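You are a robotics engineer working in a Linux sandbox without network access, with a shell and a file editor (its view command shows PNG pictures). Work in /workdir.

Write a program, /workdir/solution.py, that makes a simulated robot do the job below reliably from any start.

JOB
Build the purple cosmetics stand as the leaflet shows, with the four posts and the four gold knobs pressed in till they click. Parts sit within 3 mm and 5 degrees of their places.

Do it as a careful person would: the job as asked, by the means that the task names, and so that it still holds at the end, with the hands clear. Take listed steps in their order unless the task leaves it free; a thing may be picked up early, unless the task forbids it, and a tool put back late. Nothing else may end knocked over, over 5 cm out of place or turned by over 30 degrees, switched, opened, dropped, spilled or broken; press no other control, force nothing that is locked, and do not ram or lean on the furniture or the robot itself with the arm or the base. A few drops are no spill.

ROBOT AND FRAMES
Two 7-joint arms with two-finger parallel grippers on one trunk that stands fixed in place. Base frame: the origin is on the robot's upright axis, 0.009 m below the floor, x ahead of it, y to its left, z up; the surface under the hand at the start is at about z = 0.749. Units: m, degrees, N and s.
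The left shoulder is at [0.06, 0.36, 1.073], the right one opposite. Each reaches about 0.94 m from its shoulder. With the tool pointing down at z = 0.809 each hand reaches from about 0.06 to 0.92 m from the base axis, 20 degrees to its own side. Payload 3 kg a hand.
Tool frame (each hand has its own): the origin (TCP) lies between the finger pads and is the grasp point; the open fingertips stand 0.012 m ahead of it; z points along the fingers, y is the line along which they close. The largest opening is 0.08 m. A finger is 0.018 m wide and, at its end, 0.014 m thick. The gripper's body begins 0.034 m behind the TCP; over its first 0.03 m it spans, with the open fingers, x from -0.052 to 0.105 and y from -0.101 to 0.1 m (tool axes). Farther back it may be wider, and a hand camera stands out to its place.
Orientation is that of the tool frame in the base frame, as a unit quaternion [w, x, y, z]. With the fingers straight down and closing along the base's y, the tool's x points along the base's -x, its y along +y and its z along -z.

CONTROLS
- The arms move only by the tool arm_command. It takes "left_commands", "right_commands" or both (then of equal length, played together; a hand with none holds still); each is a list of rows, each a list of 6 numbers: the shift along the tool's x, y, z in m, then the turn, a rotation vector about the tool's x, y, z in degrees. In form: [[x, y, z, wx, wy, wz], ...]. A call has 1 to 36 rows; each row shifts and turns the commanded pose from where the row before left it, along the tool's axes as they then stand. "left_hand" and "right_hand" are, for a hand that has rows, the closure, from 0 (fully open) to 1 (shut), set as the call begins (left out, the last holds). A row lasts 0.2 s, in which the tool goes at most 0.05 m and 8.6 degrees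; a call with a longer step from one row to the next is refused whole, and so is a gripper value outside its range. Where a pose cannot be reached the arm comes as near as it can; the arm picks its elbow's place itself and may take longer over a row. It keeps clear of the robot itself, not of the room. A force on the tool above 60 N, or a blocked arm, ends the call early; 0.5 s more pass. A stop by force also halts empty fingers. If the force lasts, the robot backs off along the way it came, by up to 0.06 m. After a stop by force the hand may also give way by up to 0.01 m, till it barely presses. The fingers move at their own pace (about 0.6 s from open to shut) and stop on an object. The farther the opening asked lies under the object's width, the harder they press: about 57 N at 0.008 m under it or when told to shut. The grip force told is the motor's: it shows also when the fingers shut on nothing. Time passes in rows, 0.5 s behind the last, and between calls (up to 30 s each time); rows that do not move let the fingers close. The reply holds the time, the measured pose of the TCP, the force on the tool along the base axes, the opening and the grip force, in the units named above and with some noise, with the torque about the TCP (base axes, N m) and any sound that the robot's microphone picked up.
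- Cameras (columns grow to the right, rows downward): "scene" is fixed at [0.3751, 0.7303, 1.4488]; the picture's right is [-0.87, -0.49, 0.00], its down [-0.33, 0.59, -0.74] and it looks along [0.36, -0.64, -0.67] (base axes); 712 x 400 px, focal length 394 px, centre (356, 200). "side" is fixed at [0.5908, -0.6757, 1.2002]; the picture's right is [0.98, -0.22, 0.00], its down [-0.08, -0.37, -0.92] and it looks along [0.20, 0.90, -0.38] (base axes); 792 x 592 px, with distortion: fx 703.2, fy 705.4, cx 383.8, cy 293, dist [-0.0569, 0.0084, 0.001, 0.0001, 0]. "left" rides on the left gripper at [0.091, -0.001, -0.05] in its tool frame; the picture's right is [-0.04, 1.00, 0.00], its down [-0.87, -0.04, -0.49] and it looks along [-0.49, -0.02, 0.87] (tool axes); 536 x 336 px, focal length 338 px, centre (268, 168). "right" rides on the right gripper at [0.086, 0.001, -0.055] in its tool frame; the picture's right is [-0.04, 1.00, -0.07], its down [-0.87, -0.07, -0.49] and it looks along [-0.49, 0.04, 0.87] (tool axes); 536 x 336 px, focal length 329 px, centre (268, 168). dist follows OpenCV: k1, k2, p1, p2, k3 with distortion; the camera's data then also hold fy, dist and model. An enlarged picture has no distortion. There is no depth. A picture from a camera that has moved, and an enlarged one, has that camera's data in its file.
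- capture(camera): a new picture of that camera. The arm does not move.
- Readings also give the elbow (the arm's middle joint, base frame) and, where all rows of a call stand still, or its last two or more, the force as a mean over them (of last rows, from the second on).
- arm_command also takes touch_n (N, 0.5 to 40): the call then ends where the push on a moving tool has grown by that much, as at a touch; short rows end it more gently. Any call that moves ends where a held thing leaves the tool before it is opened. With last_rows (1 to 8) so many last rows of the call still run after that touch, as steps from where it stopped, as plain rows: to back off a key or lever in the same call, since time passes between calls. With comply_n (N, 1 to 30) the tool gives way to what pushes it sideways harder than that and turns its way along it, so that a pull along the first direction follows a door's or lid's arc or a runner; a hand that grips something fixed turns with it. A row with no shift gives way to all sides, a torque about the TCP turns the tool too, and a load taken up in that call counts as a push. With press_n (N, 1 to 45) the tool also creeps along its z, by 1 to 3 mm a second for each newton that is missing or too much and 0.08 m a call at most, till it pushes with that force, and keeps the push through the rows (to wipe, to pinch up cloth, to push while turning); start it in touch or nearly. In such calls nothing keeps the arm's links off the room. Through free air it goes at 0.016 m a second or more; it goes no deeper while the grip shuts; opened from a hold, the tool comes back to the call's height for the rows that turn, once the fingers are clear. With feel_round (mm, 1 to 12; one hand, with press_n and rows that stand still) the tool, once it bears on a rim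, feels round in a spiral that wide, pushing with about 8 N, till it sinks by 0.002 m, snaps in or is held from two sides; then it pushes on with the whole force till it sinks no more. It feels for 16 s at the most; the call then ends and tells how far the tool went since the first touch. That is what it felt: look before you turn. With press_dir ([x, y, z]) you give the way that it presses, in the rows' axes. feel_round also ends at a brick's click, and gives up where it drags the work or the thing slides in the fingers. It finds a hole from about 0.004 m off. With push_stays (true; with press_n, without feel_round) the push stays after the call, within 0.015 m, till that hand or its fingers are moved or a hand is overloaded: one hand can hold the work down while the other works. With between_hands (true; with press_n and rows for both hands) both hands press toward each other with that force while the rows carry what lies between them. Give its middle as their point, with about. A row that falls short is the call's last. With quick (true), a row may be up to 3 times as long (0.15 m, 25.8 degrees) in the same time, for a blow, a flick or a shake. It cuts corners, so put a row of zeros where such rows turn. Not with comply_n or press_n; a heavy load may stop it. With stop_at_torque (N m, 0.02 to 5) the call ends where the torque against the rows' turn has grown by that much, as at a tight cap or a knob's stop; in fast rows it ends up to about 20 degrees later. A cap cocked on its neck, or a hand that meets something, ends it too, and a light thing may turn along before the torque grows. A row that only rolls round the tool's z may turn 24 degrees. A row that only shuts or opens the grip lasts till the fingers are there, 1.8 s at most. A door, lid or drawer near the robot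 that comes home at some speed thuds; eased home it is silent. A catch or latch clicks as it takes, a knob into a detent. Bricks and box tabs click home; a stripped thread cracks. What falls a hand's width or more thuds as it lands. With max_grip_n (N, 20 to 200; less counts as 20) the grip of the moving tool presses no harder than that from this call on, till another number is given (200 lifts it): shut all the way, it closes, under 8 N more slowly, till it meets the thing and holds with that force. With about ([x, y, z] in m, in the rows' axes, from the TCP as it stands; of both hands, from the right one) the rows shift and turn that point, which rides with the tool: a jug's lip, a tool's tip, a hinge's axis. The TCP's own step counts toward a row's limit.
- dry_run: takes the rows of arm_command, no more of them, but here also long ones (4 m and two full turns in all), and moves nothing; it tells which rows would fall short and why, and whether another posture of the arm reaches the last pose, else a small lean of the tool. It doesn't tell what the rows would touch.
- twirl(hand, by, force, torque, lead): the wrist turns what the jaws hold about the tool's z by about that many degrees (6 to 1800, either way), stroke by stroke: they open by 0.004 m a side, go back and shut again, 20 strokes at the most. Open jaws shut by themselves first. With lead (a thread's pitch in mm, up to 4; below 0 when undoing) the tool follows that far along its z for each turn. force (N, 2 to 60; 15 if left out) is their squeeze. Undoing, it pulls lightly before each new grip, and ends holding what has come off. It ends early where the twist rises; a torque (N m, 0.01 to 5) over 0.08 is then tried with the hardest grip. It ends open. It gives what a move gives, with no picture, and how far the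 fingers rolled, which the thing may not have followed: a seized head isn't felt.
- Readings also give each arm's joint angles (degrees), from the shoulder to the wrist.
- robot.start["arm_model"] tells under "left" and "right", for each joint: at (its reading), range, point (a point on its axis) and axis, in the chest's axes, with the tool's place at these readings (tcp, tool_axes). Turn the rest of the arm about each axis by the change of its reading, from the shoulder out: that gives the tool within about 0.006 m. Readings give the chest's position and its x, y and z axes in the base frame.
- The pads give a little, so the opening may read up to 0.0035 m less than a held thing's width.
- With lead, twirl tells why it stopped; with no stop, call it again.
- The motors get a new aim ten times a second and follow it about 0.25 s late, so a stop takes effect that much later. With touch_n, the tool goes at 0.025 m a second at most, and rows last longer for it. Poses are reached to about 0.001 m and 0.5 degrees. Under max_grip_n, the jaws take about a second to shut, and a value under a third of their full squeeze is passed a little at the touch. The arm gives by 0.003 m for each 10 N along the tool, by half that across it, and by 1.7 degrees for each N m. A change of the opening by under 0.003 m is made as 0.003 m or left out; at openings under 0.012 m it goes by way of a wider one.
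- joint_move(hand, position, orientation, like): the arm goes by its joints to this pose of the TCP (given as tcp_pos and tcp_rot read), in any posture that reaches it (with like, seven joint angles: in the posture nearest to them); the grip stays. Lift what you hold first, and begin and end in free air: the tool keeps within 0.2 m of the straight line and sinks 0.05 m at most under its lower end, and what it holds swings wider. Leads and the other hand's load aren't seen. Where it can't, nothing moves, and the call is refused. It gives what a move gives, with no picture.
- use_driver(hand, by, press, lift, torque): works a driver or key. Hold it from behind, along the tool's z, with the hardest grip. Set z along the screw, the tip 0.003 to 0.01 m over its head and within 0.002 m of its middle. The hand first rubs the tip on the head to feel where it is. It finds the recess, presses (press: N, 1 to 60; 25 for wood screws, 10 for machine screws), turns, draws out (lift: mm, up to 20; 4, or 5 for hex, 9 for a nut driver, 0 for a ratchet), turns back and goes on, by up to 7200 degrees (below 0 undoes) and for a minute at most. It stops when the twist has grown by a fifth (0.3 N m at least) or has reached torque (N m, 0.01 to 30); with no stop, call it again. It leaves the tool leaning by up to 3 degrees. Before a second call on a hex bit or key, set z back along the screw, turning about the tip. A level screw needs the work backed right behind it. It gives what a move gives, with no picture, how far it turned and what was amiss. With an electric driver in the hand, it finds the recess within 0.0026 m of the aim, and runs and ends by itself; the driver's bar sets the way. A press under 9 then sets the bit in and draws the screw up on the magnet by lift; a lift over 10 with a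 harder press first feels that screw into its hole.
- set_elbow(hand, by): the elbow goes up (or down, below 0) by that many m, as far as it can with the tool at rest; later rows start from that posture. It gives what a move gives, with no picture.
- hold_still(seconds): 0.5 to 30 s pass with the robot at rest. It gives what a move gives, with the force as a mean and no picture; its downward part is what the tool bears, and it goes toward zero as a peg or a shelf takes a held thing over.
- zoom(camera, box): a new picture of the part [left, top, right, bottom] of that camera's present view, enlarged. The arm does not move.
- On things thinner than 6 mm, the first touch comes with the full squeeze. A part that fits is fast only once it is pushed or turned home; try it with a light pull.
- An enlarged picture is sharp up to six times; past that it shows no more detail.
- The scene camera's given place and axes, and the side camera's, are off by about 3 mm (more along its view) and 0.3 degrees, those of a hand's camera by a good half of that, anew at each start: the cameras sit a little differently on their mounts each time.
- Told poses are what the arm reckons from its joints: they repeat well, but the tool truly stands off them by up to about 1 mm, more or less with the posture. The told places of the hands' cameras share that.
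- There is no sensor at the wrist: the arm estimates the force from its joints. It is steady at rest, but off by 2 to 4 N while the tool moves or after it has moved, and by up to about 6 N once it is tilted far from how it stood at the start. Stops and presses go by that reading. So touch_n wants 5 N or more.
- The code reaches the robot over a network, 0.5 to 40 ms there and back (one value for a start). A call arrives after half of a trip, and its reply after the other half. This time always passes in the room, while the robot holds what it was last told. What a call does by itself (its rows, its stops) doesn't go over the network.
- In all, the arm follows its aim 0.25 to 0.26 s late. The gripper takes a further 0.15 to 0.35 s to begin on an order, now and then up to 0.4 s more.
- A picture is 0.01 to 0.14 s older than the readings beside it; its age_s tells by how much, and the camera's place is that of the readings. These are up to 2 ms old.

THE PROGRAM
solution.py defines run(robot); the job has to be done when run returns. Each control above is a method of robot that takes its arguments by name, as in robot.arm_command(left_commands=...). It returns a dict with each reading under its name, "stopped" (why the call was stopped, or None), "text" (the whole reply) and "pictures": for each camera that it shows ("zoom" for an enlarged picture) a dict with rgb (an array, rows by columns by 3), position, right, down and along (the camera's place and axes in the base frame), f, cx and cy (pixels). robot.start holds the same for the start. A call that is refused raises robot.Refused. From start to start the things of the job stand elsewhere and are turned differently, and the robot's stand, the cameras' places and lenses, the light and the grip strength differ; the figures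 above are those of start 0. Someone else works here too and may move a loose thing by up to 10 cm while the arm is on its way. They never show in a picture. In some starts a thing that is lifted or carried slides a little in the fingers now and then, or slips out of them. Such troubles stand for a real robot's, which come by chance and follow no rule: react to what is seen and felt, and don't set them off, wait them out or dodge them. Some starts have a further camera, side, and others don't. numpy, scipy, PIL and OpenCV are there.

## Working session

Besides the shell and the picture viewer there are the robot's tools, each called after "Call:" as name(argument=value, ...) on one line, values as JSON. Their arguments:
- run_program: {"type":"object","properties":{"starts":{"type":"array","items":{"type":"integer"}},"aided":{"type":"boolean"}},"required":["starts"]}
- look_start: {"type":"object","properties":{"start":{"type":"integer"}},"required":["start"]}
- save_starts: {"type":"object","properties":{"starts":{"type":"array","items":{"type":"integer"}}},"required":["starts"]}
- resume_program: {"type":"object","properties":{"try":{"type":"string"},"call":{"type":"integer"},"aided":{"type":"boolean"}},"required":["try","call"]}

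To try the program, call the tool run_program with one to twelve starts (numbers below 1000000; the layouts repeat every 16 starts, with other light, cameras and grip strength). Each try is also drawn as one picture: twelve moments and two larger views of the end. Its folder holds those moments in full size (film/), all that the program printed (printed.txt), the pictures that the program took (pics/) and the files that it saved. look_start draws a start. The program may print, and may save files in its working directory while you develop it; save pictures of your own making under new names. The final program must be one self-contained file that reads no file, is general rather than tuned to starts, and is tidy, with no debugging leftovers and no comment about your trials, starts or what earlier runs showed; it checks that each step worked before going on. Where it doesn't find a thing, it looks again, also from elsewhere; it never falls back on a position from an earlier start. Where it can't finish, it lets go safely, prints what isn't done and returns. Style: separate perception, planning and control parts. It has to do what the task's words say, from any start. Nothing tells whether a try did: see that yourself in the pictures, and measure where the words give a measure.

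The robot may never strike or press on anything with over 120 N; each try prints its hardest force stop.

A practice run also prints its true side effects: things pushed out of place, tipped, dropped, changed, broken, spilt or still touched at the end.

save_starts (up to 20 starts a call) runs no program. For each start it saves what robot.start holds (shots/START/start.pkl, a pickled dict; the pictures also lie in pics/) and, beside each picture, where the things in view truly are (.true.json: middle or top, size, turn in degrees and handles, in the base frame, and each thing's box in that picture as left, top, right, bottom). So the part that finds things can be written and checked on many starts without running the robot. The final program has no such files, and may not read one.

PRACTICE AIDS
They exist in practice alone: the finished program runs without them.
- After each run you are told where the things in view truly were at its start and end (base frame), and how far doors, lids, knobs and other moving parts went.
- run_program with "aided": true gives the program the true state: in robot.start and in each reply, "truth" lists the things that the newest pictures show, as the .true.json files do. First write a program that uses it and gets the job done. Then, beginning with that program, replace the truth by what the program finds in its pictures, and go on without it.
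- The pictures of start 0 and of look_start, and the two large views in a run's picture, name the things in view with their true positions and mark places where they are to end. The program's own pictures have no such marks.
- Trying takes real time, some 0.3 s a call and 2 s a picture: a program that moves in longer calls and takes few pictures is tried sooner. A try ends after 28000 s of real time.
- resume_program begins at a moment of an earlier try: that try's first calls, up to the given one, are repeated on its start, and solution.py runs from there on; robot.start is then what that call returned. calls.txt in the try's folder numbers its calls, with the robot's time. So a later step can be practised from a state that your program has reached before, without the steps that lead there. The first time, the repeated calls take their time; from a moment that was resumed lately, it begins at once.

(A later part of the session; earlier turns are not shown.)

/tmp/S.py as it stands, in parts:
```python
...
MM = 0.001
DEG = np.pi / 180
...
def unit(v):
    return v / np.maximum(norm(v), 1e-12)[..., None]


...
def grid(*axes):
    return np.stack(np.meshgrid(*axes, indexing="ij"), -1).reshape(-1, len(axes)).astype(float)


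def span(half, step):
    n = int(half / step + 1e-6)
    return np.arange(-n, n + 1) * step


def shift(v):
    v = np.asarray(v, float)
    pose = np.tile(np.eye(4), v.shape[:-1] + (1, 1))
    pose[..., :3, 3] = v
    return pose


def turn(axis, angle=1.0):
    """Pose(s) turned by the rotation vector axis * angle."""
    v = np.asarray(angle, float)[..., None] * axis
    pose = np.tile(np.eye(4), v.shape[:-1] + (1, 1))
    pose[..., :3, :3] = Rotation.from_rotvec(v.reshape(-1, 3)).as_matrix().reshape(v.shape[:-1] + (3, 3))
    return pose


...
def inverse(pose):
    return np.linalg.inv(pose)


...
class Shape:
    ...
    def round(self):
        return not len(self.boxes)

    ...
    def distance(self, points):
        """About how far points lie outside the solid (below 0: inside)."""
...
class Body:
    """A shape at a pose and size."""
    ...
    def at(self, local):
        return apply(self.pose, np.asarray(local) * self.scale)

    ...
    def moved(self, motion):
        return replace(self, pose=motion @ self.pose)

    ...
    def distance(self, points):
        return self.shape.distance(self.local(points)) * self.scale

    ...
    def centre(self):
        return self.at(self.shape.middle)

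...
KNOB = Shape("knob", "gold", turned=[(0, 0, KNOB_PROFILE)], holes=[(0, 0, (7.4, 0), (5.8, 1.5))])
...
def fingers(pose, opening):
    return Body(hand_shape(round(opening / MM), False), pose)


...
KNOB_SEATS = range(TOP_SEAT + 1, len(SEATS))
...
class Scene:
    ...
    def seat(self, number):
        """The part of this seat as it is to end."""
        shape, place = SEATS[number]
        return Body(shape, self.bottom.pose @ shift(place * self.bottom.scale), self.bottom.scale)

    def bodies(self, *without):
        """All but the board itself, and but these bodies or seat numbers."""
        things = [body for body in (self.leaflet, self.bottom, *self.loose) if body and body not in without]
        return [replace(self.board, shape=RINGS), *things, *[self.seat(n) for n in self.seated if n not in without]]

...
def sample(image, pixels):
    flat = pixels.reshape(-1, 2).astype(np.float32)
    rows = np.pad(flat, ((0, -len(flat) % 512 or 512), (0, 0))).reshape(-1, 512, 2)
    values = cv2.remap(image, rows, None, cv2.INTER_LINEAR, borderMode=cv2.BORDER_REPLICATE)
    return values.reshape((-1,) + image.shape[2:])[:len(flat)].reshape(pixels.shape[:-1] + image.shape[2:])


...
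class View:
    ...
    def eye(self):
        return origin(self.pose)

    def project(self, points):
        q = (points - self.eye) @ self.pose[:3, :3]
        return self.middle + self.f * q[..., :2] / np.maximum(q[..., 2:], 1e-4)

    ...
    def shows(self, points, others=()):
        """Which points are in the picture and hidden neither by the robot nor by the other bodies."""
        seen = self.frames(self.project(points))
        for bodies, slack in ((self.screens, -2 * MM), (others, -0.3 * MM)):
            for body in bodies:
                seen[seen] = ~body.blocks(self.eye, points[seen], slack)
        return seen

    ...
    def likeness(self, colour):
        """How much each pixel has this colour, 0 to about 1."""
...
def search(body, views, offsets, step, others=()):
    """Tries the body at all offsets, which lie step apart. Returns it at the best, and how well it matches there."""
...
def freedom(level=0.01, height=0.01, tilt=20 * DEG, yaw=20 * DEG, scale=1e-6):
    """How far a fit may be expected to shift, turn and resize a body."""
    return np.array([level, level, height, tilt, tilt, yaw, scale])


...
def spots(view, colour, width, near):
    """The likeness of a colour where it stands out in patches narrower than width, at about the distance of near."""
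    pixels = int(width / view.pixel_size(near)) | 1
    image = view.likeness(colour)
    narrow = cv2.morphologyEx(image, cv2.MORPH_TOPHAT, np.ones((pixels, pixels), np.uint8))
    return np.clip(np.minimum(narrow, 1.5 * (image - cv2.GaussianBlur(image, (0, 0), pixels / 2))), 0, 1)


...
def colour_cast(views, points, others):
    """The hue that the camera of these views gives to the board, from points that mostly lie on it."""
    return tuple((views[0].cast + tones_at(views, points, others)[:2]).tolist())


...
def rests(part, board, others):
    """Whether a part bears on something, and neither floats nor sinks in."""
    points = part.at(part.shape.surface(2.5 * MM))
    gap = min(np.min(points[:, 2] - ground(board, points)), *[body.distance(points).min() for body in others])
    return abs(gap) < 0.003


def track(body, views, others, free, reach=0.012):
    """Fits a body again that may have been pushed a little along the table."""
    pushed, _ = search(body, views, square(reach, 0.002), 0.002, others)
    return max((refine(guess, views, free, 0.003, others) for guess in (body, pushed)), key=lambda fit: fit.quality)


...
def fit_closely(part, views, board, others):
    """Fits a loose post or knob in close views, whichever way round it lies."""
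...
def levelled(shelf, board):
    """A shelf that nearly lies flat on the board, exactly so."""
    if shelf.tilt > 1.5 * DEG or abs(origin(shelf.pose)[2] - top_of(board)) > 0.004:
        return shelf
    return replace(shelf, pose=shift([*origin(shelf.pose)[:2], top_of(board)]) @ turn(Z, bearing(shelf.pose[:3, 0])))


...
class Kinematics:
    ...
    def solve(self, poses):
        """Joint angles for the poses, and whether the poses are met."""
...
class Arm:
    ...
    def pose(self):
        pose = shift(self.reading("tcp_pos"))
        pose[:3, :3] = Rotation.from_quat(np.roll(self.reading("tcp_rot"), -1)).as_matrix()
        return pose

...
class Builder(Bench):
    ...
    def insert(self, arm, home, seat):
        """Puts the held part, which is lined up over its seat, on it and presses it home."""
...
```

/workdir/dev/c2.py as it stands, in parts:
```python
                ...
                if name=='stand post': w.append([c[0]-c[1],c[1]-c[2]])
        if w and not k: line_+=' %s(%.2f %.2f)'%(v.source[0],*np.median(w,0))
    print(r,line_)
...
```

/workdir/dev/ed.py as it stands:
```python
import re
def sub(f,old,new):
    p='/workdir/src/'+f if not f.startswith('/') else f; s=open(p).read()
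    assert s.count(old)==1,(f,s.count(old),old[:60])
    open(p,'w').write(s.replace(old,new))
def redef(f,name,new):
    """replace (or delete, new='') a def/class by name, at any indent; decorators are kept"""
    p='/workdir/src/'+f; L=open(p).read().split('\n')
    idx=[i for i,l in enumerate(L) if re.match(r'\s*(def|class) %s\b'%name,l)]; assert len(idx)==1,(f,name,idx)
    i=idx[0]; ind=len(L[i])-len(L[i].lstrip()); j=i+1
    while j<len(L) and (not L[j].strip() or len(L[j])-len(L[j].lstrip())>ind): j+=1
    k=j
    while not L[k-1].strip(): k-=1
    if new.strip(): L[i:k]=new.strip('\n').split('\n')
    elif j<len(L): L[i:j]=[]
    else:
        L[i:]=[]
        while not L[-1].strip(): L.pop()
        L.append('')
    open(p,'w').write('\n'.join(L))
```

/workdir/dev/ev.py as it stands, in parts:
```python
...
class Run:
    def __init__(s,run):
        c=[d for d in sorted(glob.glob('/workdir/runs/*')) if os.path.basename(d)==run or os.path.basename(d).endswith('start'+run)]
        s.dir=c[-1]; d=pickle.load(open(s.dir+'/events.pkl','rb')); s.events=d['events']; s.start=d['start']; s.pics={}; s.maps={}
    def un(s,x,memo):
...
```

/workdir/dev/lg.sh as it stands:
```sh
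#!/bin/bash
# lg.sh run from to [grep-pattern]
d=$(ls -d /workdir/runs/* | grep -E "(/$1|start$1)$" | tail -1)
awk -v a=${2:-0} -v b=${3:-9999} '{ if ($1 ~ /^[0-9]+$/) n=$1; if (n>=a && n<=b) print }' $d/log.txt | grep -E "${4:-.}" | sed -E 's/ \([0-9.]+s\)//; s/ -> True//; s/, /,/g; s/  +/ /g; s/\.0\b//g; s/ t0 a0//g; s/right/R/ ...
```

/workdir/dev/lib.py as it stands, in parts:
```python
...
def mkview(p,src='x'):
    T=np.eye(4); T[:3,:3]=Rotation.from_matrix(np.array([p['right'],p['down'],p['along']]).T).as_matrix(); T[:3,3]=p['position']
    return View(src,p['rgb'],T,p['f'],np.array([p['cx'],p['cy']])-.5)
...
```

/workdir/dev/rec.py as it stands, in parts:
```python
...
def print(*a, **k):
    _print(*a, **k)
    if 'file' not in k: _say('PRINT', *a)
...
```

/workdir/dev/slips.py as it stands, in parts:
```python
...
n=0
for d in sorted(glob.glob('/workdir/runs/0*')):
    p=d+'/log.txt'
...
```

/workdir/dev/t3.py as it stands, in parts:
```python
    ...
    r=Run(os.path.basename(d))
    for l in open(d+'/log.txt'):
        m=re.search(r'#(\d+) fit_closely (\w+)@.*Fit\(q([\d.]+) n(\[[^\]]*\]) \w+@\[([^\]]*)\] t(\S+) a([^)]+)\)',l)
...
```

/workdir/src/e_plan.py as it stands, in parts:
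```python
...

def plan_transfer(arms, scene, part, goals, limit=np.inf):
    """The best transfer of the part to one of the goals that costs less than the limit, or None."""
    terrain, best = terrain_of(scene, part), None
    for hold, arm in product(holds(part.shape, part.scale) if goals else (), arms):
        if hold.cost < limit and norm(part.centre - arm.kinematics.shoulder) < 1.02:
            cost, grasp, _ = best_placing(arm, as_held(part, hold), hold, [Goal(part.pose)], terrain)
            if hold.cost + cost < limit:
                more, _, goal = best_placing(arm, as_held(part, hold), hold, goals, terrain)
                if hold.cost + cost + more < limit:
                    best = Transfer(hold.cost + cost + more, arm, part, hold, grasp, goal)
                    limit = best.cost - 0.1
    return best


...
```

```bash
cd /workdir/runs/060_start14413 && python - <<'E'
L=[l.split() for l in open('calls.txt')]
# print compactly: runs of calls
out=[];prev=None
for l in L:
    n,t,name=int(l[0]),float(l[1]),l[3]
    if 440<t<620 or 1250<t<2400:
        c={'capture':'C','zoom':'z','arm_command':'.','joint_move':'J'}.get(name,'?')
        if n%20==0: out.append('[%d:%ds]'%(n,t))
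        out.append(c)
print(''.join(out))
E
sed -n 225,367p /workdir/src/c_find.py
```

```text
..[220:443s].z.z.z..z...........[240:482s].....C..C.C.C.C.C.z.[260:530s]z.Jz.z.z.z.z.C.C.z.z[280:584s].z.z.zz.z.z.z.z.z..Jz.JC.C.z.z[580:1297s].zz.z.z.zz.z.z.z....[600:1348s]..........C.JC.JC.C.[620:1399s]z.z.z..z.z.z..z.z.z.[640:1458s]z.z.z.C.C.z.z.z.z.z.[660:1509s]z.z.z.z.z..zz.zz.z.z[680:1577s].zzz.C.C.z.z.z.z..z.[700:1631s]z.zz.JzC.C.z.z.z.z.z[720:1680s].z.z.C.C.C.C.z..z..z[740:1745s].Jz....C.JC.C.Cz.z.z[760:1814s].z.JC.JC.z.z.z.z.Jz.[780:1866s]z..z.z..zz..zz..Jz.z[800:1932s].zzz.z..Jz.z.z.JC.C.[820:1986s]z.z.z.z.z.C.C.z.z.z.[840:2038s]z..z.z..z.z.Jz.z..z.[860:2113s].C.JC.C.Cz.z.JC.C.z.[880:2171s]z.z.z..z.z..z.z..zz.[900:2232s].zz.z.z.zzz.z..Jz.z.[920:2288s]Jz.z.z.zz.JC.C.z.z.z[940:2346s].z.zzz.z.Jz.z.zzzzz.[960:2392s]C.C
    """The one of the known parts that is at the place of the guess, or None."""
    alike = (part for part in known if part.shape is guess.shape)
    return next((part for part in alike if norm(part.centre - guess.centre) < 0.008), None)


def squared(part, board):
    """A round part with its y axis level; if it nearly stands on the board or the table, then exactly so."""
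    foot = origin(part.pose)
    floor = ground(board, foot + square(0.005, 0.005))
    gap = min(foot[2] - floor, key=abs)
    if part.tilt < (8 if part.shape is KNOB else 2) * DEG and abs(gap) < 0.0025:
        return replace(part, pose=shift(foot - gap * Z))
    return replace(part, pose=shift(foot) @ turn(Z, bearing(part.axis)) @ turn(Y, part.tilt))


def rests(part, board, others):
    """Whether a part bears on something, and neither floats nor sinks in."""
    points = part.at(part.shape.surface(2.5 * MM))
    gap = min(np.min(points[:, 2] - ground(board, points)), *[body.distance(points).min() for body in others])
    return abs(gap) < 0.003


def track(body, views, others, free, reach=0.012):
    """Fits a body again that may have been pushed a little along the table."""
    pushed, _ = search(body, views, square(reach, 0.002), 0.002, others)
    return max((refine(guess, views, free, 0.003, others) for guess in (body, pushed)), key=lambda fit: fit.quality)


def fit_in_hand(part, tool, views, others, doubt):
    """Fits a held part, which may have slid or turned between the pads. doubt: that of the views' cameras."""
    slides = grid(span(0.014, 0.002), [0], span(0.026 if part.shape is POST else 0.014, 0.002)) @ tool[:3, :3].T
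    if part.shape is POST:
        slides = apply(turn(swing(-tool[:3, 2], part.axis)), slides) - 0.012 * part.axis
    free = freedom(tilt=(1.5 if part.shape is KNOB else 5) * DEG)

    def best_fit(guesses):
        return max((refine(body, views, free, 0.003, others, doubt) for body in guesses), key=lambda fit: fit.quality)

    sunk = [part.moved(shift(-depth * Z)) for depth in np.arange(0, 0.013, 0.003)]
    slid = best_fit([*sunk, search(part, views, slides, 0.002, others)[0]])
    if slid.quality > 0.6:
        return slid
    turns = span(36 * DEG, (6 if part.shape is KNOB else 2) * DEG)
    guesses = [part.moved(about(origin(tool), turn(tool[:3, 1], angle))) for angle in turns]
    turned = best_fit(best_match(guesses, views, slides, 0.002, others, count=3))
    return turned if turned.quality > slid.quality + (0.15 if part.shape is KNOB else 0.05) else slid


def knob_guesses(knob, views, others):
    """The likeliest ways in which a knob stands or lies at about this place."""
    images = [cv2.GaussianBlur(spots(view, "gold", 0.04, knob.centre), (0, 0), 0.006 / view.pixel_size(knob.centre))
              for view in views]
    places = knob.centre + cube(0.02, 0.002)
    vacant = np.all([body.distance(places) > 0.004 for body in others], 0)
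    golden = places[np.argmax(votes(views, images, places) * vacant)]
    outlined = search(knob, views, cube(0.009, 0.003), 0.003)[0].centre
    attitudes = [(0, 0), (180, 0), *product((50, 90, 116, 151), range(0, 360, 24))]
    guesses = [replace(knob, pose=shift(centre) @ turn(Z, yaw * DEG) @ turn(Y, tilt * DEG) @ shift(-KNOB.middle))
               for tilt, yaw in attitudes for centre in (golden, outlined)]
    return [match for group, count in ((guesses[:2], 2), (guesses[2:4], 1), (guesses[4:], 8))
            for match in best_match(group, views, cube(0.006, 0.002), 0.002, others, count)]


def post_guesses(post, views, others):
    """A lying post at about this place, either way round."""
    post, _ = search(post, views, cube(0.009, 0.003), 0.003, others)
    return [search(body, views, span(0.02, 0.002)[:, None] * post.axis, 0.002, others)[0]
            for body in turned_about_centre(post, np.outer([0, np.pi], post.pose[:3, 1]))]


def fit_closely(part, views, board, others):
    """Fits a loose post or knob in close views, whichever way round it lies."""
    def merit(fit):
        strayed = ramp(norm(fit.body.centre - part.centre), 0.014, 0.022) if part.shape is KNOB else 0
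        return fit.quality + 0.15 * rests(fit.body, board, others) - 0.1 * strayed

    guesses = (knob_guesses if part.shape is KNOB else post_guesses)(part, views, others)
    return max((refine(body, views, freedom(), 0.003, others) for body in guesses), key=merit)


def seen_in_depth(points, views, others):
    """Whether two of the views show a good share of the points from well apart."""
    rays = [unit(view.eye - points.mean(0)) for view in views if view.shows(points, others).mean() > 0.25]
    return any(norm(a - b) > 0.45 for a, b in product(rays, rays))


def has_colour(body, views, others, share=0.5):
    """Whether more than this share of what the views show of a body has the body's colour."""
    inner, colour = body.centre + 0.6 * (body.skin - body.centre), body.shape.colour
    values = [sample(view.likeness(colour), view.project(inner[view.shows(inner, others)])) for view in views]
    return np.mean(np.concatenate(values + [[0]]) > 0.3) > share


def levelled(shelf, board):
    """A shelf that nearly lies flat on the board, exactly so."""
    if shelf.tilt > 1.5 * DEG or abs(origin(shelf.pose)[2] - top_of(board)) > 0.004:
        return shelf
    return replace(shelf, pose=shift([*origin(shelf.pose)[:2], top_of(board)]) @ turn(Z, bearing(shelf.pose[:3, 0])))


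def find_stand(views, last, held):
    """The scene with only the shelves and what sits on its seats; None without the bottom shelf.

    Of the last scene it keeps which parts are home, and follows the board and the leaflet. held: the shapes in hand.
    """
    fit = track(last.board, views, last.bodies(), freedom(height=1e-6, tilt=1e-6), reach=0.03)
    board, level = fit.body if fit.quality > 0.5 else last.board, top_of(last.board)
    storey = SEATS[TOP_SEAT][1] * board.scale
    wanted = [shape for shape in (BOTTOM, TOP) if shape not in held]
    shelves = find_shelves(views, [level + storey[2]], board.scale, 1) if len(last.home) >= TOP_SEAT else []
    if shelves and TOP in wanted and shelves[0].tilt < 8 * DEG:
        under = levelled(replace(shelves[0], pose=shift([*shelves[0].centre[:2], level])
                                 @ turn(Z, bearing(shelves[0].pose[:3, 0]))), board)
        named = {BOTTOM: under, TOP: shelves[0]}
    else:
        shelves += find_shelves(views, [level], board.scale, len(wanted) - len(shelves))
        named = dict(zip(wanted, name_shelves(shelves, views) if len(shelves) == 2 else shelves))
    if BOTTOM in wanted and BOTTOM not in named:
        return None
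    for shape, shelf in named.items():
        others = [other for other in named.values() if other is not shelf]
        fit = refine(Body(shape, shelf.pose, board.scale), views, freedom(), 0.005, others)
        named[shape] = levelled(fit.body, board)
    scene = Scene(board, find_leaflet(views, board, last.bodies(last.leaflet)) or last.leaflet, named.get(BOTTOM),
                  [named[TOP]] if TOP in named else [], set(last.home), set(last.home))
    if scene.bottom and last.bottom and scene.bottom.pose[:3, 0] @ last.bottom.pose[:3, 0] < 0:
        scene.bottom = replace(scene.bottom, pose=scene.bottom.pose @ turn(Z, np.pi))
    for seat in scene.due() if scene.bottom else ():
        if is_taken(scene, seat, views):
            scene.seated.add(seat)
    if TOP_SEAT in scene.seated:
        scene.loose = []
    return scene


def is_taken(scene, seat, views):
    """Whether a part sits on the seat, pressed in or not."""
    if seat == TOP_SEAT:
        return any(norm(shelf.centre - scene.seat(seat).centre) < 0.003 for shelf in scene.loose)
    others = scene.bodies()
    part, _ = search(scene.seat(seat), views, np.arange(0, 0.014, 0.002)[:, None] * Z, 0.002, others)
    fit = refine(part, views, freedom(level=MM, tilt=2 * DEG), 0.003, others)
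    return fit.quality > 0.4 and has_colour(fit.body, views, others)
```

```bash
cd /workdir/runs/060_start14413 && python - <<'E'
import cv2,glob,numpy as np
fs=sorted(glob.glob('pics/*.png'),key=lambda f:int(f[5:].split('_')[0]))
fs=[f for f in fs if 572<=int(f[5:].split('_')[0])<=600][:20]
ims=[]
for f in fs:
    im=cv2.resize(cv2.imread(f),(380,240)); cv2.putText(im,f[5:-4],(4,16),0,.55,(0,255,255),2); ims.append(im)
ims+=[ims[0]*0]*(-len(ims)%4)
cv2.imwrite('/tmp/m.png',np.vstack([np.hstack(ims[i:i+4]) for i in range(0,len(ims),4)]))
E
sed -n 175,225p /workdir/src/c_find.py
```

```text
    board, others = scene.board, scene.bodies()
    images = [spots(view, "white", 0.06, board.centre) for view in views]
    near = PLAN[on_open_ground(scene, PLAN)]
    space = (near[:, None] + np.arange(0.008, 0.08, 0.005)[:, None] * Z + origin(board.pose) * Z).reshape(-1, 3)
    score = votes(views, images, space)
    cloud = space[np.argsort(-score)[:min(4000, np.sum(score > 0.4))]]
    for body in others:
        cloud = cloud[body.distance(cloud) > (0.006 if body.shape is POST else 0)]
    length, fits, random = 2 * POST.middle[2] * board.scale, [], np.random.default_rng(0)
    while len(cloud) > 10 and len(fits) < 10:
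        a, b = random.choice(cloud, (2, 20000))
        apt = (norm(b - a) > 0.04) & (norm(b - a) < length)
        if not apt.any():
            break
        axes = unit(b - a)[apt]
        centres = (a + b)[apt] / 2 + axes * random.uniform(-0.02, 0.02, (apt.sum(), 1))
        runs = centres[:, None] + axes[:, None] * np.linspace(-length / 2, length / 2, 15)[:, None]
        rests = np.abs(runs[..., 2].min(1) - top_of(board) - 0.003) < 0.016
        best = np.argmax(votes(views, images, runs).mean(1) + 0.1 * rests)
        for axis in (axes[best], -axes[best]):
            guess = Body(POST, shift(centres[best] - axis * length / 2) @ turn(swing(Z, axis)), board.scale)
            offsets = grid(span(0.004, 0.004), span(0.004, 0.004), span(0.036, 0.003)) @ guess.pose[:3, :3].T
            fits.append(refine(search(guess, views, offsets, 0.004, others)[0], views, freedom(), 0.006, others))
        cloud = cloud[segment_distance(runs[best, :1], runs[best, -1:], cloud)[0] > 0.018]
    fits = [fit for fit in apart_from(fits, others) if has_colour(fit.body, views, others)]
    return [squared(fit.body, board) for fit in distinct(fits, 0.016, 0.38)]


def likely_knobs(views, scene):
    """What may be loose knobs, on the table or in a shelf, likeliest first. How they lie is only a guess from afar."""
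    board, others = scene.board, scene.bodies()
    images, fits = [spots(view, "gold", 0.04, board.centre) for view in views], []
    raised = [body for body in others if body.shape is TOP and body.centre[2] > top_of(board) + 0.05]
    floors = [(top_of(board), on_open_ground(scene, PLAN)),
              *[(origin(shelf.pose)[2] + 0.008, norm((PLAN - shelf.centre)[..., :2]) < 0.1) for shelf in raised]]
    for level, area in floors:
        points = PLAN + (level + 0.007) * Z
        score = cv2.GaussianBlur(votes(views, images, points), (0, 0), 1.2) * area
        for cell in peaks(score, 16, 0.012, 0.15):
            guess = Body(KNOB, shift(points[cell] - KNOB.middle), board.scale)
            body, _ = search(guess, views, cube(0.012, 0.003), 0.003, others)
            fits.append(refine(body, views, freedom(tilt=0.5 * DEG), 0.003, others))
    return [squared(fit.body, board) for fit in distinct(apart_from(fits, others), 0.016, 0.25)]


def apart_from(fits, others):
    return [fit for fit in fits if all(body.distance(fit.body.centre) > 0.002 for body in others)]


def same_part(guess, known):
    """The one of the known parts that is at the place of the guess, or None."""
```

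View /tmp/m.png

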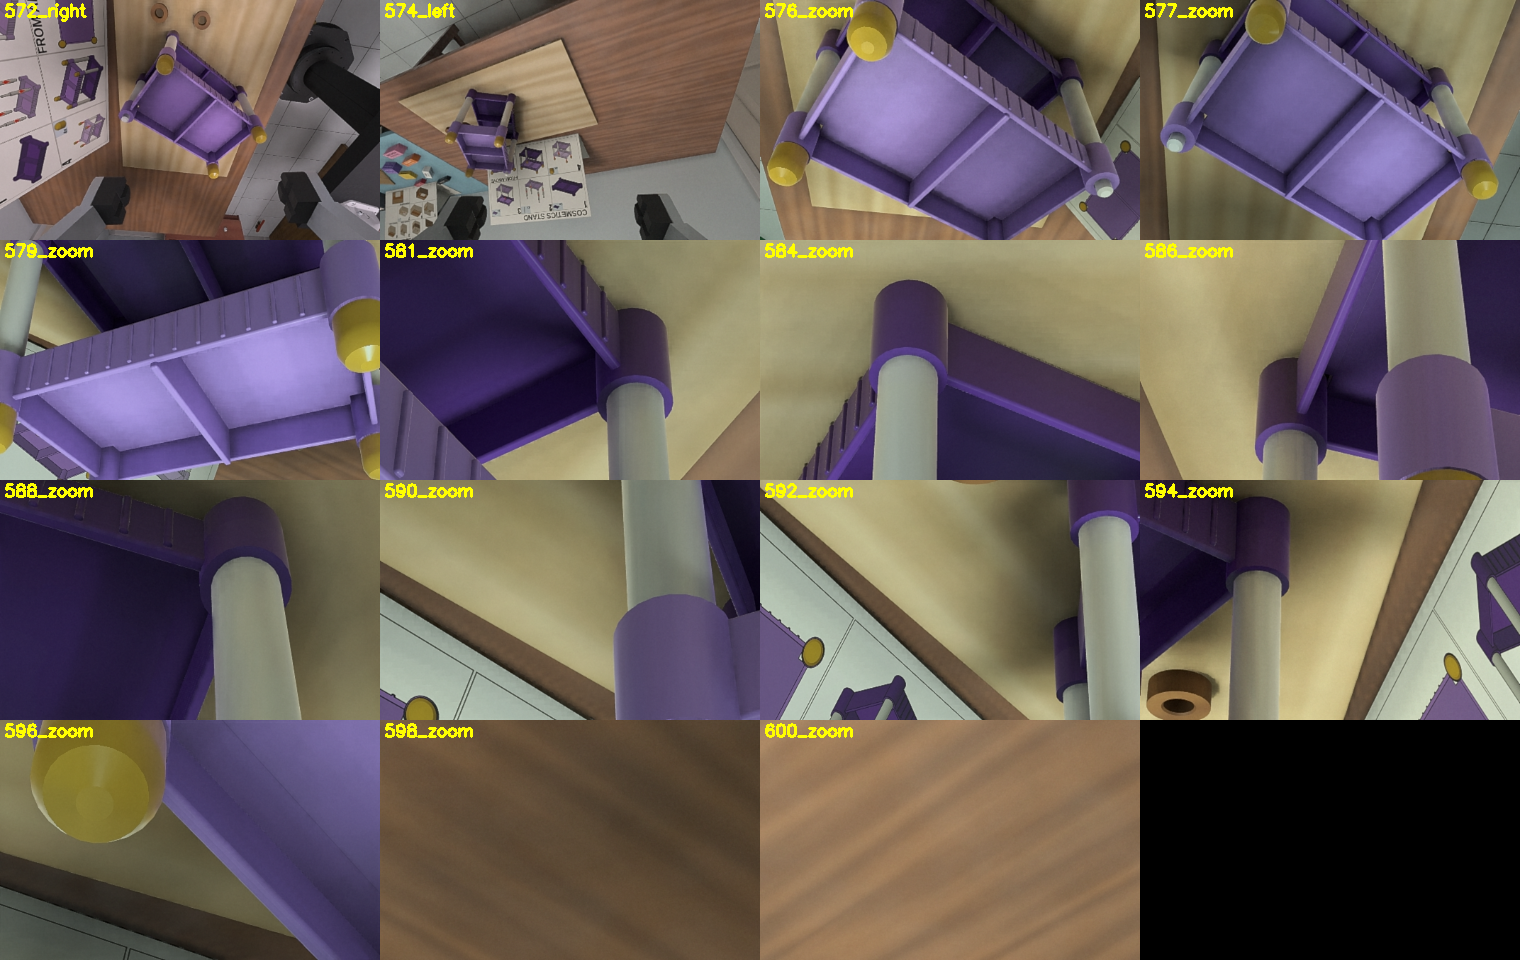

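```bash
cd /workdir && W=200 dev/lg.sh 059_start12813 0 900 'plan_transfer knob' | tail -1; grep -n "def colour_cast" -A14 src/*.py; grep -n "def likeness" -A16 src/*.py; cat > dev/c413.py <<'E'
from ev import *
import json
r=Run('059_start12813'); n=max(i for i,e in enumerate(r.events) if e[0]=='plan_transfer'); arms,sc,*_=r[n]
D='/workdir/runs/060_start14413/pics/'
def view(n):
    d=glob.glob(D+'%03d_*.png'%n)[0][:-4]; j=json.load(open(d+'.json')); j['rgb']=np.ascontiguousarray(cv2.imread(d+'.png')[...,::-1]); return mkview(j,'right')
sc.loose=[]; sc.seated=set(range(9)); far=max(KNOB_SEATS,key=lambda s:sc.seat(s).centre[0]); sc.seated.remove(far)
vs=[view(n) for n in (572,576,577,579)]
f=track(sc.seat(4),vs,[],freedom(),0.02); sc.bottom=levelled(sc.bottom.moved(f.body.pose@inverse(sc.seat(4).pose)),sc.board); print(f.quality,sc.bottom.centre)
cast=colour_cast([vs[0]],sc.bottom.at(grid(span(0.15, 0.01), span(0.11, 0.01), [0])),sc.bodies()); print(cast)
def meet(vs):
    A=np.zeros((3,3));b=np.zeros(3)
    for v in vs:
        c=np.array(v.rgb.shape[1::-1])/2; d=unit(v.pose[:3,:3]@np.append((c-v.middle)/v.f,1)); P=np.eye(3)-np.outer(d,d); A+=P; b+=P@v.eye
    return np.linalg.solve(A,b)
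for ns in ((581,584,586,588),(590,592,594,596),(598,600)):
    vs=[view(n) for n in ns]
    for v in vs: v.cast=cast
    c=meet(vs); o=sc.bodies(); g=np.random.default_rng(0)
    for k in range(4):
        guess=Body(KNOB,shift(c+g.normal(0,.002,3)*(k>0)-KNOB.middle),sc.board.scale); f=fit_closely(guess,vs,sc.board,o); b=f.body
        inner=b.centre+.6*(b.skin-b.centre); vals=[sample(v.likeness('gold'),v.project(inner[v.shows(inner,o)])) for v in vs]
        print(ns,b.centre,'q%.2f'%f.quality,[len(e.local) for e in f.edges],'gap %.4f'%min(x.distance(b.centre) for x in o),'rests',rests(b,sc.board,o),'col %.2f'%np.mean(np.concatenate(vals+[[0]])>.3),[round(float(np.median(x)),2) if len(x) else None for x in vals])
E
cd dev; python c413.py
```

```text
 362 632.2 #86 plan_transfer knob@[707.9,-376.4,752] -> Transfer(c0.90 R knob@[707.9,-376.4,752] hold[0,0,18] pitch30 op39 grasp P[707.9,-376.4,757.7] l30 y90 goal [854,-90,912] seat 7)
src/c_find.py:113:def colour_cast(views, points, others):
src/c_find.py-114-    """The hue that the camera of these views gives to the board, from points that mostly lie on it."""
src/c_find.py-115-    return tuple((views[0].cast + tones_at(views, points, others)[:2]).tolist())
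src/c_find.py-116-
src/c_find.py-117-
src/c_find.py-118-def find_board(views, level, scale, others):
src/c_find.py-119-    """The board with its top near this level; its y axis points away from the robot."""
src/c_find.py-120-    wood = votes(views, [view.likeness("wood") + 0.5 * view.likeness("purple") for view in views], PLAN + level * Z)
src/c_find.py-121-    half_length, half_width, thickness = BOARD.boxes[0, :, 1] * scale
src/c_find.py-122-    fits = []
src/c_find.py-123-    for _, pose in rectangles(wood, 2 * half_length, 2 * half_width, 2):
src/c_find.py-124-        guess = Body(BOARD, shift((level - thickness) * Z) @ pose @ turn(Z, np.pi * (pose[0, 1] < 0)), scale)
src/c_find.py-125-        yaws = turned_about_centre(guess, span(3 * DEG, 1.5 * DEG)[:, None] * Z)
src/c_find.py-126-        body, = best_match(yaws, views, square(0.042, 0.006), 0.006, others)
src/c_find.py-127-        fits.append(refine(body, views, freedom(height=MM, tilt=1e-6), 0.009, others, mount_doubt=MOUNT_DOUBT))
src/b_fit.py:80:    def likeness(self, colour):
src/b_fit.py-81-        """How much each pixel has this colour, 0 to about 1."""
src/b_fit.py-82-        def make():
src/b_fit.py-83-            red, yellow, bright = np.moveaxis(self.tones(), -1, 0)
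src/b_fit.py-84-            if colour == "purple":
src/b_fit.py-85-                return ramp(yellow, -0.36, -0.52) * ramp(red, -0.16, -0.06)
src/b_fit.py-86-            if colour == "white":
src/b_fit.py-87-                return ramp(abs(yellow + 0.22), 0.19, 0.08) * ramp(abs(red + 0.08), 0.17, 0.08) * ramp(bright, 3.8, 4.2)
src/b_fit.py-88-            if colour == "gold":
src/b_fit.py-89-                return 4 * np.maximum(yellow - 0.8 * red, 0) * np.exp(1.3 * (bright - np.percentile(bright, 90)))
src/b_fit.py-90-            hue = ramp(abs(yellow), 0.17, 0.09) * ramp(abs(red), 0.11, 0.05)
src/b_fit.py-91-            return hue * ramp(bright - np.percentile(bright * hue, 95), -0.55, -0.25)
src/b_fit.py-92-        return self.kept((colour, self.cast), make)
src/b_fit.py-93-
src/b_fit.py-94-    def edge_field(self, colour, sigma):
src/b_fit.py-95-        """Per pixel: the edge direction as (cos 2a, sin 2a), and the way out of the colour; both fade with contrast."""
src/b_fit.py-96-        def make():
0.5594247113866468 [ 0.7432 -0.1002  0.7704]
(0.18661718755960466, 0.23162630289793013)Traceback (most recent call last):
  File "/workdir/dev/c413.py", line 21, in <module>
    guess=Body(KNOB,shift(c+g.normal(0,.002,3)*(k>0)-KNOB.middle),sc.board.scale); f=fit_closely(guess,vs,sc.board,o); b=f.body
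                                                                                     ~~~~~~~~~~~^^^^^^^^^^^^^^^^^^^^^
  File "/tmp/S.py", line 920, in fit_closely
    guesses = (knob_guesses if part.shape is KNOB else post_guesses)(part, views, others)
  File "/tmp/S.py", line 898, in knob_guesses
    golden = places[np.argmax(votes(views, images, places) * vacant)]
                              ~~~~~^^^^^^^^^^^^^^^^^^^^^^^
  File "/tmp/S.py", line 636, in votes
    shown = view.frames(pixels) * sample(view.unscreened(), pixels)
                                         ~~~~~~~~~~~~~~~^^
  File "/tmp/S.py", line 419, in unscreened
    return self.kept("unscreened", make)
           ~~~~~~~~~^^^^^^^^^^^^^^^^^^^^
  File "/tmp/S.py", line 407, in kept
    self.maps[key] = make()
                     ~~~~^^
  File "/tmp/S.py", line 414, in make
    points = np.concatenate([body.skin for body in self.screens])
ValueError: need at least one array to concatenate
```

```bash
cd /workdir/dev && python - <<'E'
from ed import *
sub('/workdir/dev/c413.py',"return mkview(j,'right')","v=mkview(j,'right'); v.screens=[fingers(v.pose@inverse(arms[1].mount),.08)]; return v")
E
python c413.py; cat /workdir/runs/060_start14413/calls.txt | sed -n '596,616p' | tr '\n' ';'; ls /workdir/runs/060_start14413/pics/6[0-2]?_*.png | xargs -n1 basename | tr '\n' ' '
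```

```text
0.5594247113866468 [ 0.7432 -0.1002  0.7704]
(0.18661718755960466, 0.23162630289793013)
(581, 584, 586, 588) [ 0.6559 -0.0807  0.7737] q0.32 [203, 127, 153, 201] gap 0.0082 rests True col 0.00 [0.0, 0.0, 0.0, 0.0]
(581, 584, 586, 588) [ 0.6532 -0.0961  0.7721] q0.28 [224, 89, 188, 210] gap 0.0112 rests True col 0.00 [0.0, 0.0, 0.0, 0.0]
(581, 584, 586, 588) [ 0.6563 -0.0812  0.7725] q0.32 [208, 120, 151, 206] gap 0.0088 rests True col 0.00 [0.0, 0.0, 0.0, 0.0]
(581, 584, 586, 588) [ 0.6347 -0.0787  0.7877] q0.31 [109, 267, 264, 43] gap 0.0095 rests True col 0.32 [0.67, 0.0, 0.0, None]
(590, 592, 594, 596) [ 0.903  -0.1339  0.7549] q0.19 [166, 143, 199, 115] gap 0.0380 rests False col 0.94 [0.58, 0.55, 0.59, 0.47]
(590, 592, 594, 596) [ 0.9008 -0.1352  0.7575] q0.28 [168, 147, 200, 124] gap 0.0409 rests False col 0.96 [0.58, 0.54, 0.6, 0.46]
(590, 592, 594, 596) [ 0.9039 -0.1258  0.7521] q0.34 [119, 137, 199, 161] gap 0.0368 rests False col 0.98 [0.57, 0.54, 0.56, 0.48]
(590, 592, 594, 596) [ 0.9009 -0.1351  0.7573] q0.28 [168, 147, 200, 124] gap 0.0407 rests False col 0.96 [0.58, 0.54, 0.6, 0.46]
(598, 600) [0.9021 0.4187 0.7761] q0.18 [193, 154] gap 0.2963 rests False col 0.00 [0.15, 0.07]
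(598, 600) [0.9027 0.4271 0.7672] q0.20 [188, 197] gap 0.3037 rests False col 0.00 [0.12, 0.06]
(598, 600) [0.9147 0.428  0.7752] q0.18 [180, 145] gap 0.3037 rests False col 0.00 [0.1, 0.05]
(598, 600) [0.9019 0.4278 0.7685] q0.19 [192, 166] gap 0.3046 rests False col 0.00 [0.15, 0.07]
596 1337.8 s arm_command;597 1343.2 s arm_command;598 1346.3 s arm_command;599 1347.2 s arm_command;600 1348.1 s arm_command;601 1349.0 s arm_command;602 1352.5 s arm_command;603 1355.0 s arm_command;604 1356.2 s arm_command;605 1362.3 s arm_command;606 1363.2 s arm_command;607 1365.2 s arm_command;608 1366.8 s arm_command;609 1370.9 s arm_command;610 1370.9 s capture;611 1377.1 s arm_command;612 1379.7 s joint_move;613 1379.7 s capture;614 1384.5 s arm_command;615 1387.0 s joint_move;616 1387.1 s capture;600_zoom.png 602_right.png 604_left.png 607_left.png 609_right.png 611_zoom.png 614_zoom.png 616_zoom.png 618_zoom.png 620_zoom.png 624_zoom.png 628_right.png 
```

```bash
cd /workdir/runs/060_start14413 && python - <<'E'
import cv2,glob,numpy as np
fs=sorted([f for f in glob.glob('pics/*.png') if '000_' not in f[:9]],key=lambda f:int(f[5:].split('_')[0]))
L=[l.split() for l in open('calls.txt')]; P=[int(l[0]) for l in L if l[3] in('capture','zoom')]
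print(len(fs),len(P))
gaps=[i for i in range(1,len(P)) if P[i]-P[i-1]>9 and P[i]>480]; print([(P[i-1],P[i],fs[i-1]) for i in gaps])
ims=[]
for i in gaps[:3]:
  for f in fs[i-8:i]:
    im=cv2.resize(cv2.imread(f),(380,240)); cv2.putText(im,f[5:-4],(4,16),0,.55,(0,255,255),2); ims.append(im)
cv2.imwrite('/tmp/m.png',np.vstack([np.hstack(ims[i:i+4]) for i in range(0,len(ims),4)]))
E
```

```text
631 631
[(595, 610, 'pics/650_zoom.png')]
```

View /tmp/m.png

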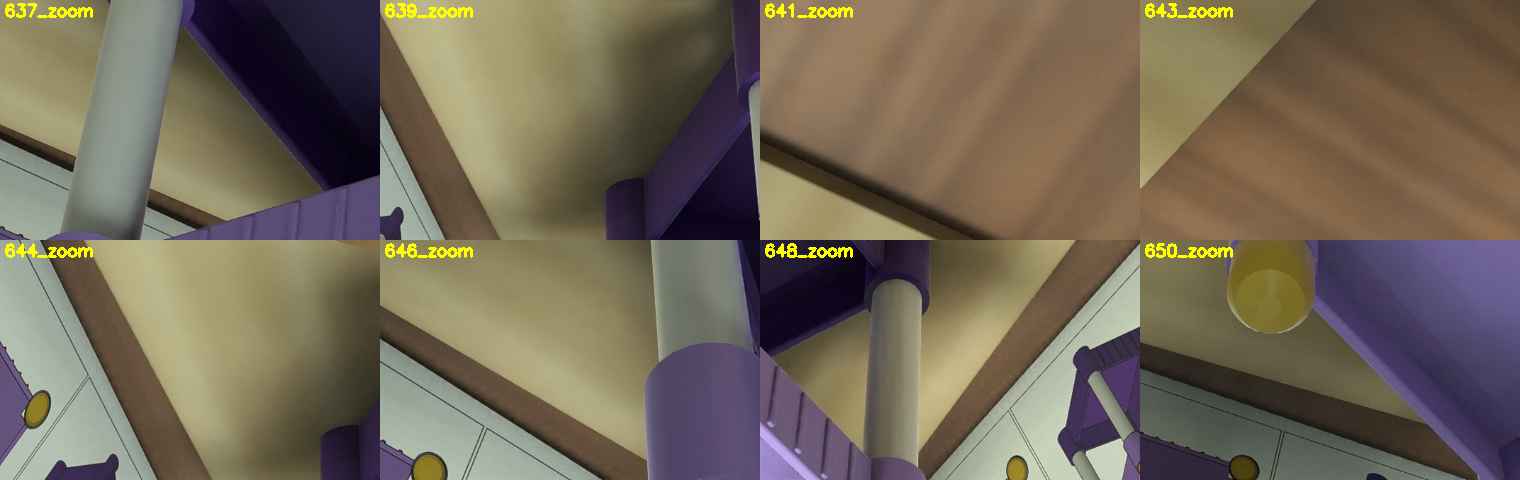

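```bash
cd /workdir && grep -n "def spots" -A12 src/*.py; grep -n "has_colour" src/*.py; cd dev; cat > /tmp/t2.py <<'E'
import sys; sys.path.insert(0,'/workdir/dev')
from ev import *
import re
def shares(b,vs,o):
    inner=b.centre+.6*(b.skin-b.centre); px=[v.project(inner[v.shows(inner,o)]) for v in vs]; c=b.shape.colour
    return [np.mean(np.concatenate([sample(f(v),p) for v,p in zip(vs,px)]+[[0]])>.3) for f in (lambda v:v.likeness(c),lambda v:spots(v,c,.04,b.centre))]
runs=[d for d in sorted(glob.glob('/workdir/runs/0*')) if os.path.exists(d+'/events.pkl') and int(d[14:17])>=44][int(sys.argv[1])::2]
for d in runs:
    L=open(d+'/log.txt').read().split('\n'); todo=[]; trouble=False
    for l in L:
        trouble|='Setback' in l or 'TEST' in l
        m=re.search(r'#(\d+) fit_closely .*Fit\(q([\d.]+) .*\] (post|knob)@\[([^\]]*)\] t([\d.]+) a([-\d.]+)',l)
        if m and float(m[2])>=.4: todo.append(m)
    if not todo: continue
    r=Run(os.path.basename(d))
    for m in todo:
        try: part,vs,board,o=r[int(m[1])]
        except Exception as e: continue
        b=replace(part,pose=turn(Z,float(m[6])*DEG)@turn(Y,float(m[5])*DEG)); b=b.moved(shift(np.array(eval(m[4]))*MM-b.centre))
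        print(d[14:],m[1],m[3],'q',m[2],'t',m[5],'%.2f %.2f'%tuple(shares(b,vs,o)),flush=True); r.pics.clear()
E
(OMP_NUM_THREADS=1 timeout 560 python /tmp/t2.py 0 > /tmp/a.txt 2>&1 & OMP_NUM_THREADS=1 timeout 560 python /tmp/t2.py 1 > /tmp/b.txt 2>&1; wait); cat /tmp/a.txt /tmp/b.txt | wc -l; cat /tmp/a.txt /tmp/b.txt | awk '$9<0.7' | sort -k9 -n | head -50
```

```text
src/c_find.py:22:def spots(view, colour, width, near):
src/c_find.py-23-    """The likeness of a colour where it stands out in patches narrower than width, at about the distance of near."""
src/c_find.py-24-    pixels = int(width / view.pixel_size(near)) | 1
src/c_find.py-25-    image = view.likeness(colour)
src/c_find.py-26-    narrow = cv2.morphologyEx(image, cv2.MORPH_TOPHAT, np.ones((pixels, pixels), np.uint8))
src/c_find.py-27-    return np.clip(np.minimum(narrow, 1.5 * (image - cv2.GaussianBlur(image, (0, 0), pixels / 2))), 0, 1)
src/c_find.py-28-
src/c_find.py-29-
src/c_find.py-30-def peaks(score, count, apart, least):
src/c_find.py-31-    """The cells of the highest local maxima of a map over PLAN."""
src/c_find.py-32-    cells = np.argwhere((score == ndimage.maximum_filter(score, int(2 * apart / PLAN_CELL) | 1)) & (score > least))
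src/c_find.py-33-    return sorted(map(tuple, cells), key=lambda cell: -score[cell])[:count]
src/c_find.py-34-
src/c_find.py:199:    fits = [fit for fit in apart_from(fits, others) if has_colour(fit.body, views, others)]
src/c_find.py:311:def has_colour(body, views, others, share=0.5):
src/c_find.py:367:    return fit.quality > 0.4 and has_colour(fit.body, views, others)
src/g_task.py:203:        if fit.quality < SEEN or not apart_from([fit], others) or not has_colour(fit.body, views, others, 0.25):
603
052_start8005 217 knob q 0.63 t 83.1 0.00 0.00
052_start8005 265 knob q 0.60 t 90.1 0.00 0.00
052_start8005 267 knob q 0.50 t 145.2 0.00 0.00
052_start8005 268 knob q 0.42 t 145.3 0.00 0.00
052_start8014 117 knob q 0.40 t 90.8 0.00 0.00
052_start8014 153 knob q 0.43 t 82.8 0.00 0.00
052_start8014 168 knob q 0.43 t 90.0 0.00 0.00
052_start8014 180 knob q 0.72 t 147.6 0.00 0.00
052_start8014 205 knob q 0.44 t 89.9 0.00 0.00
052_start8014 211 knob q 0.41 t 88.2 0.00 0.00
052_start8014 231 knob q 0.40 t 82.3 0.00 0.00
052_start8014 237 knob q 0.44 t 90.4 0.00 0.00
052_start8014 279 knob q 0.45 t 144.4 0.00 0.00
052_start8014 285 knob q 0.44 t 90.1 0.00 0.00
052_start8014 314 knob q 0.41 t 0.8 0.00 0.00
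053_start8014 122 knob q 0.44 t 90.0 0.00 0.00
053_start8014 141 knob q 0.43 t 90.0 0.00 0.00
053_start8014 258 knob q 0.43 t 118.7 0.00 0.00
053_start8014 274 knob q 0.42 t 81.0 0.00 0.00
053_start8014 278 knob q 0.46 t 38.4 0.00 0.00
053_start8014 324 knob q 0.42 t 89.8 0.00 0.00
053_start8014 335 knob q 0.52 t 117.3 0.00 0.00
053_start8014 337 knob q 0.52 t 112.0 0.00 0.00
053_start8014 338 knob q 0.41 t 113.5 0.00 0.00
053_start8014 349 knob q 0.42 t 89.9 0.00 0.00
053_start8014 361 knob q 0.55 t 87.0 0.00 0.00
053_start8014 388 knob q 0.42 t 120.7 0.00 0.00
053_start8014 390 knob q 0.54 t 111.9 0.00 0.00
053_start8014 406 knob q 0.46 t 89.9 0.00 0.00
053_start8014 417 knob q 0.42 t 89.9 0.00 0.00
054_start8002 148 knob q 0.58 t 51.7 0.00 0.00
054_start8002 149 knob q 0.52 t 156.6 0.00 0.00
054_start8002 157 knob q 0.55 t 9.7 0.00 0.00
054_start8014 110 knob q 0.44 t 114.6 0.00 0.00
054_start8014 126 knob q 0.44 t 90.1 0.00 0.00
054_start8014 132 knob q 0.77 t 143.0 0.00 0.00
054_start8014 143 knob q 0.42 t 91.3 0.00 0.00
055_start8005 183 knob q 0.47 t 142.9 0.00 0.00
055_start8005 99 knob q 0.73 t 159.2 0.00 0.00
052_start8005 266 knob q 0.49 t 89.8 0.01 0.01
055_start8006 158 knob q 0.41 t 81.5 0.02 0.02
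054_start8002 166 knob q 0.46 t 106.9 0.49 0.10
054_start8002 150 knob q 0.48 t 51.6 0.99 0.31
052_start8014 275 knob q 0.73 t 151.5 0.33 0.33
054_start8002 145 knob q 0.50 t 46.4 0.50 0.38
052_start8014 401 knob q 0.78 t 151.4 0.40 0.40
052_start8014 155 knob q 0.75 t 151.3 0.43 0.41
052_start8014 395 knob q 0.77 t 151.3 0.41 0.41
054_start8002 231 knob q 0.49 t 50.7 0.75 0.43
052_start8014 185 knob q 0.76 t 151.3 0.51 0.46
```

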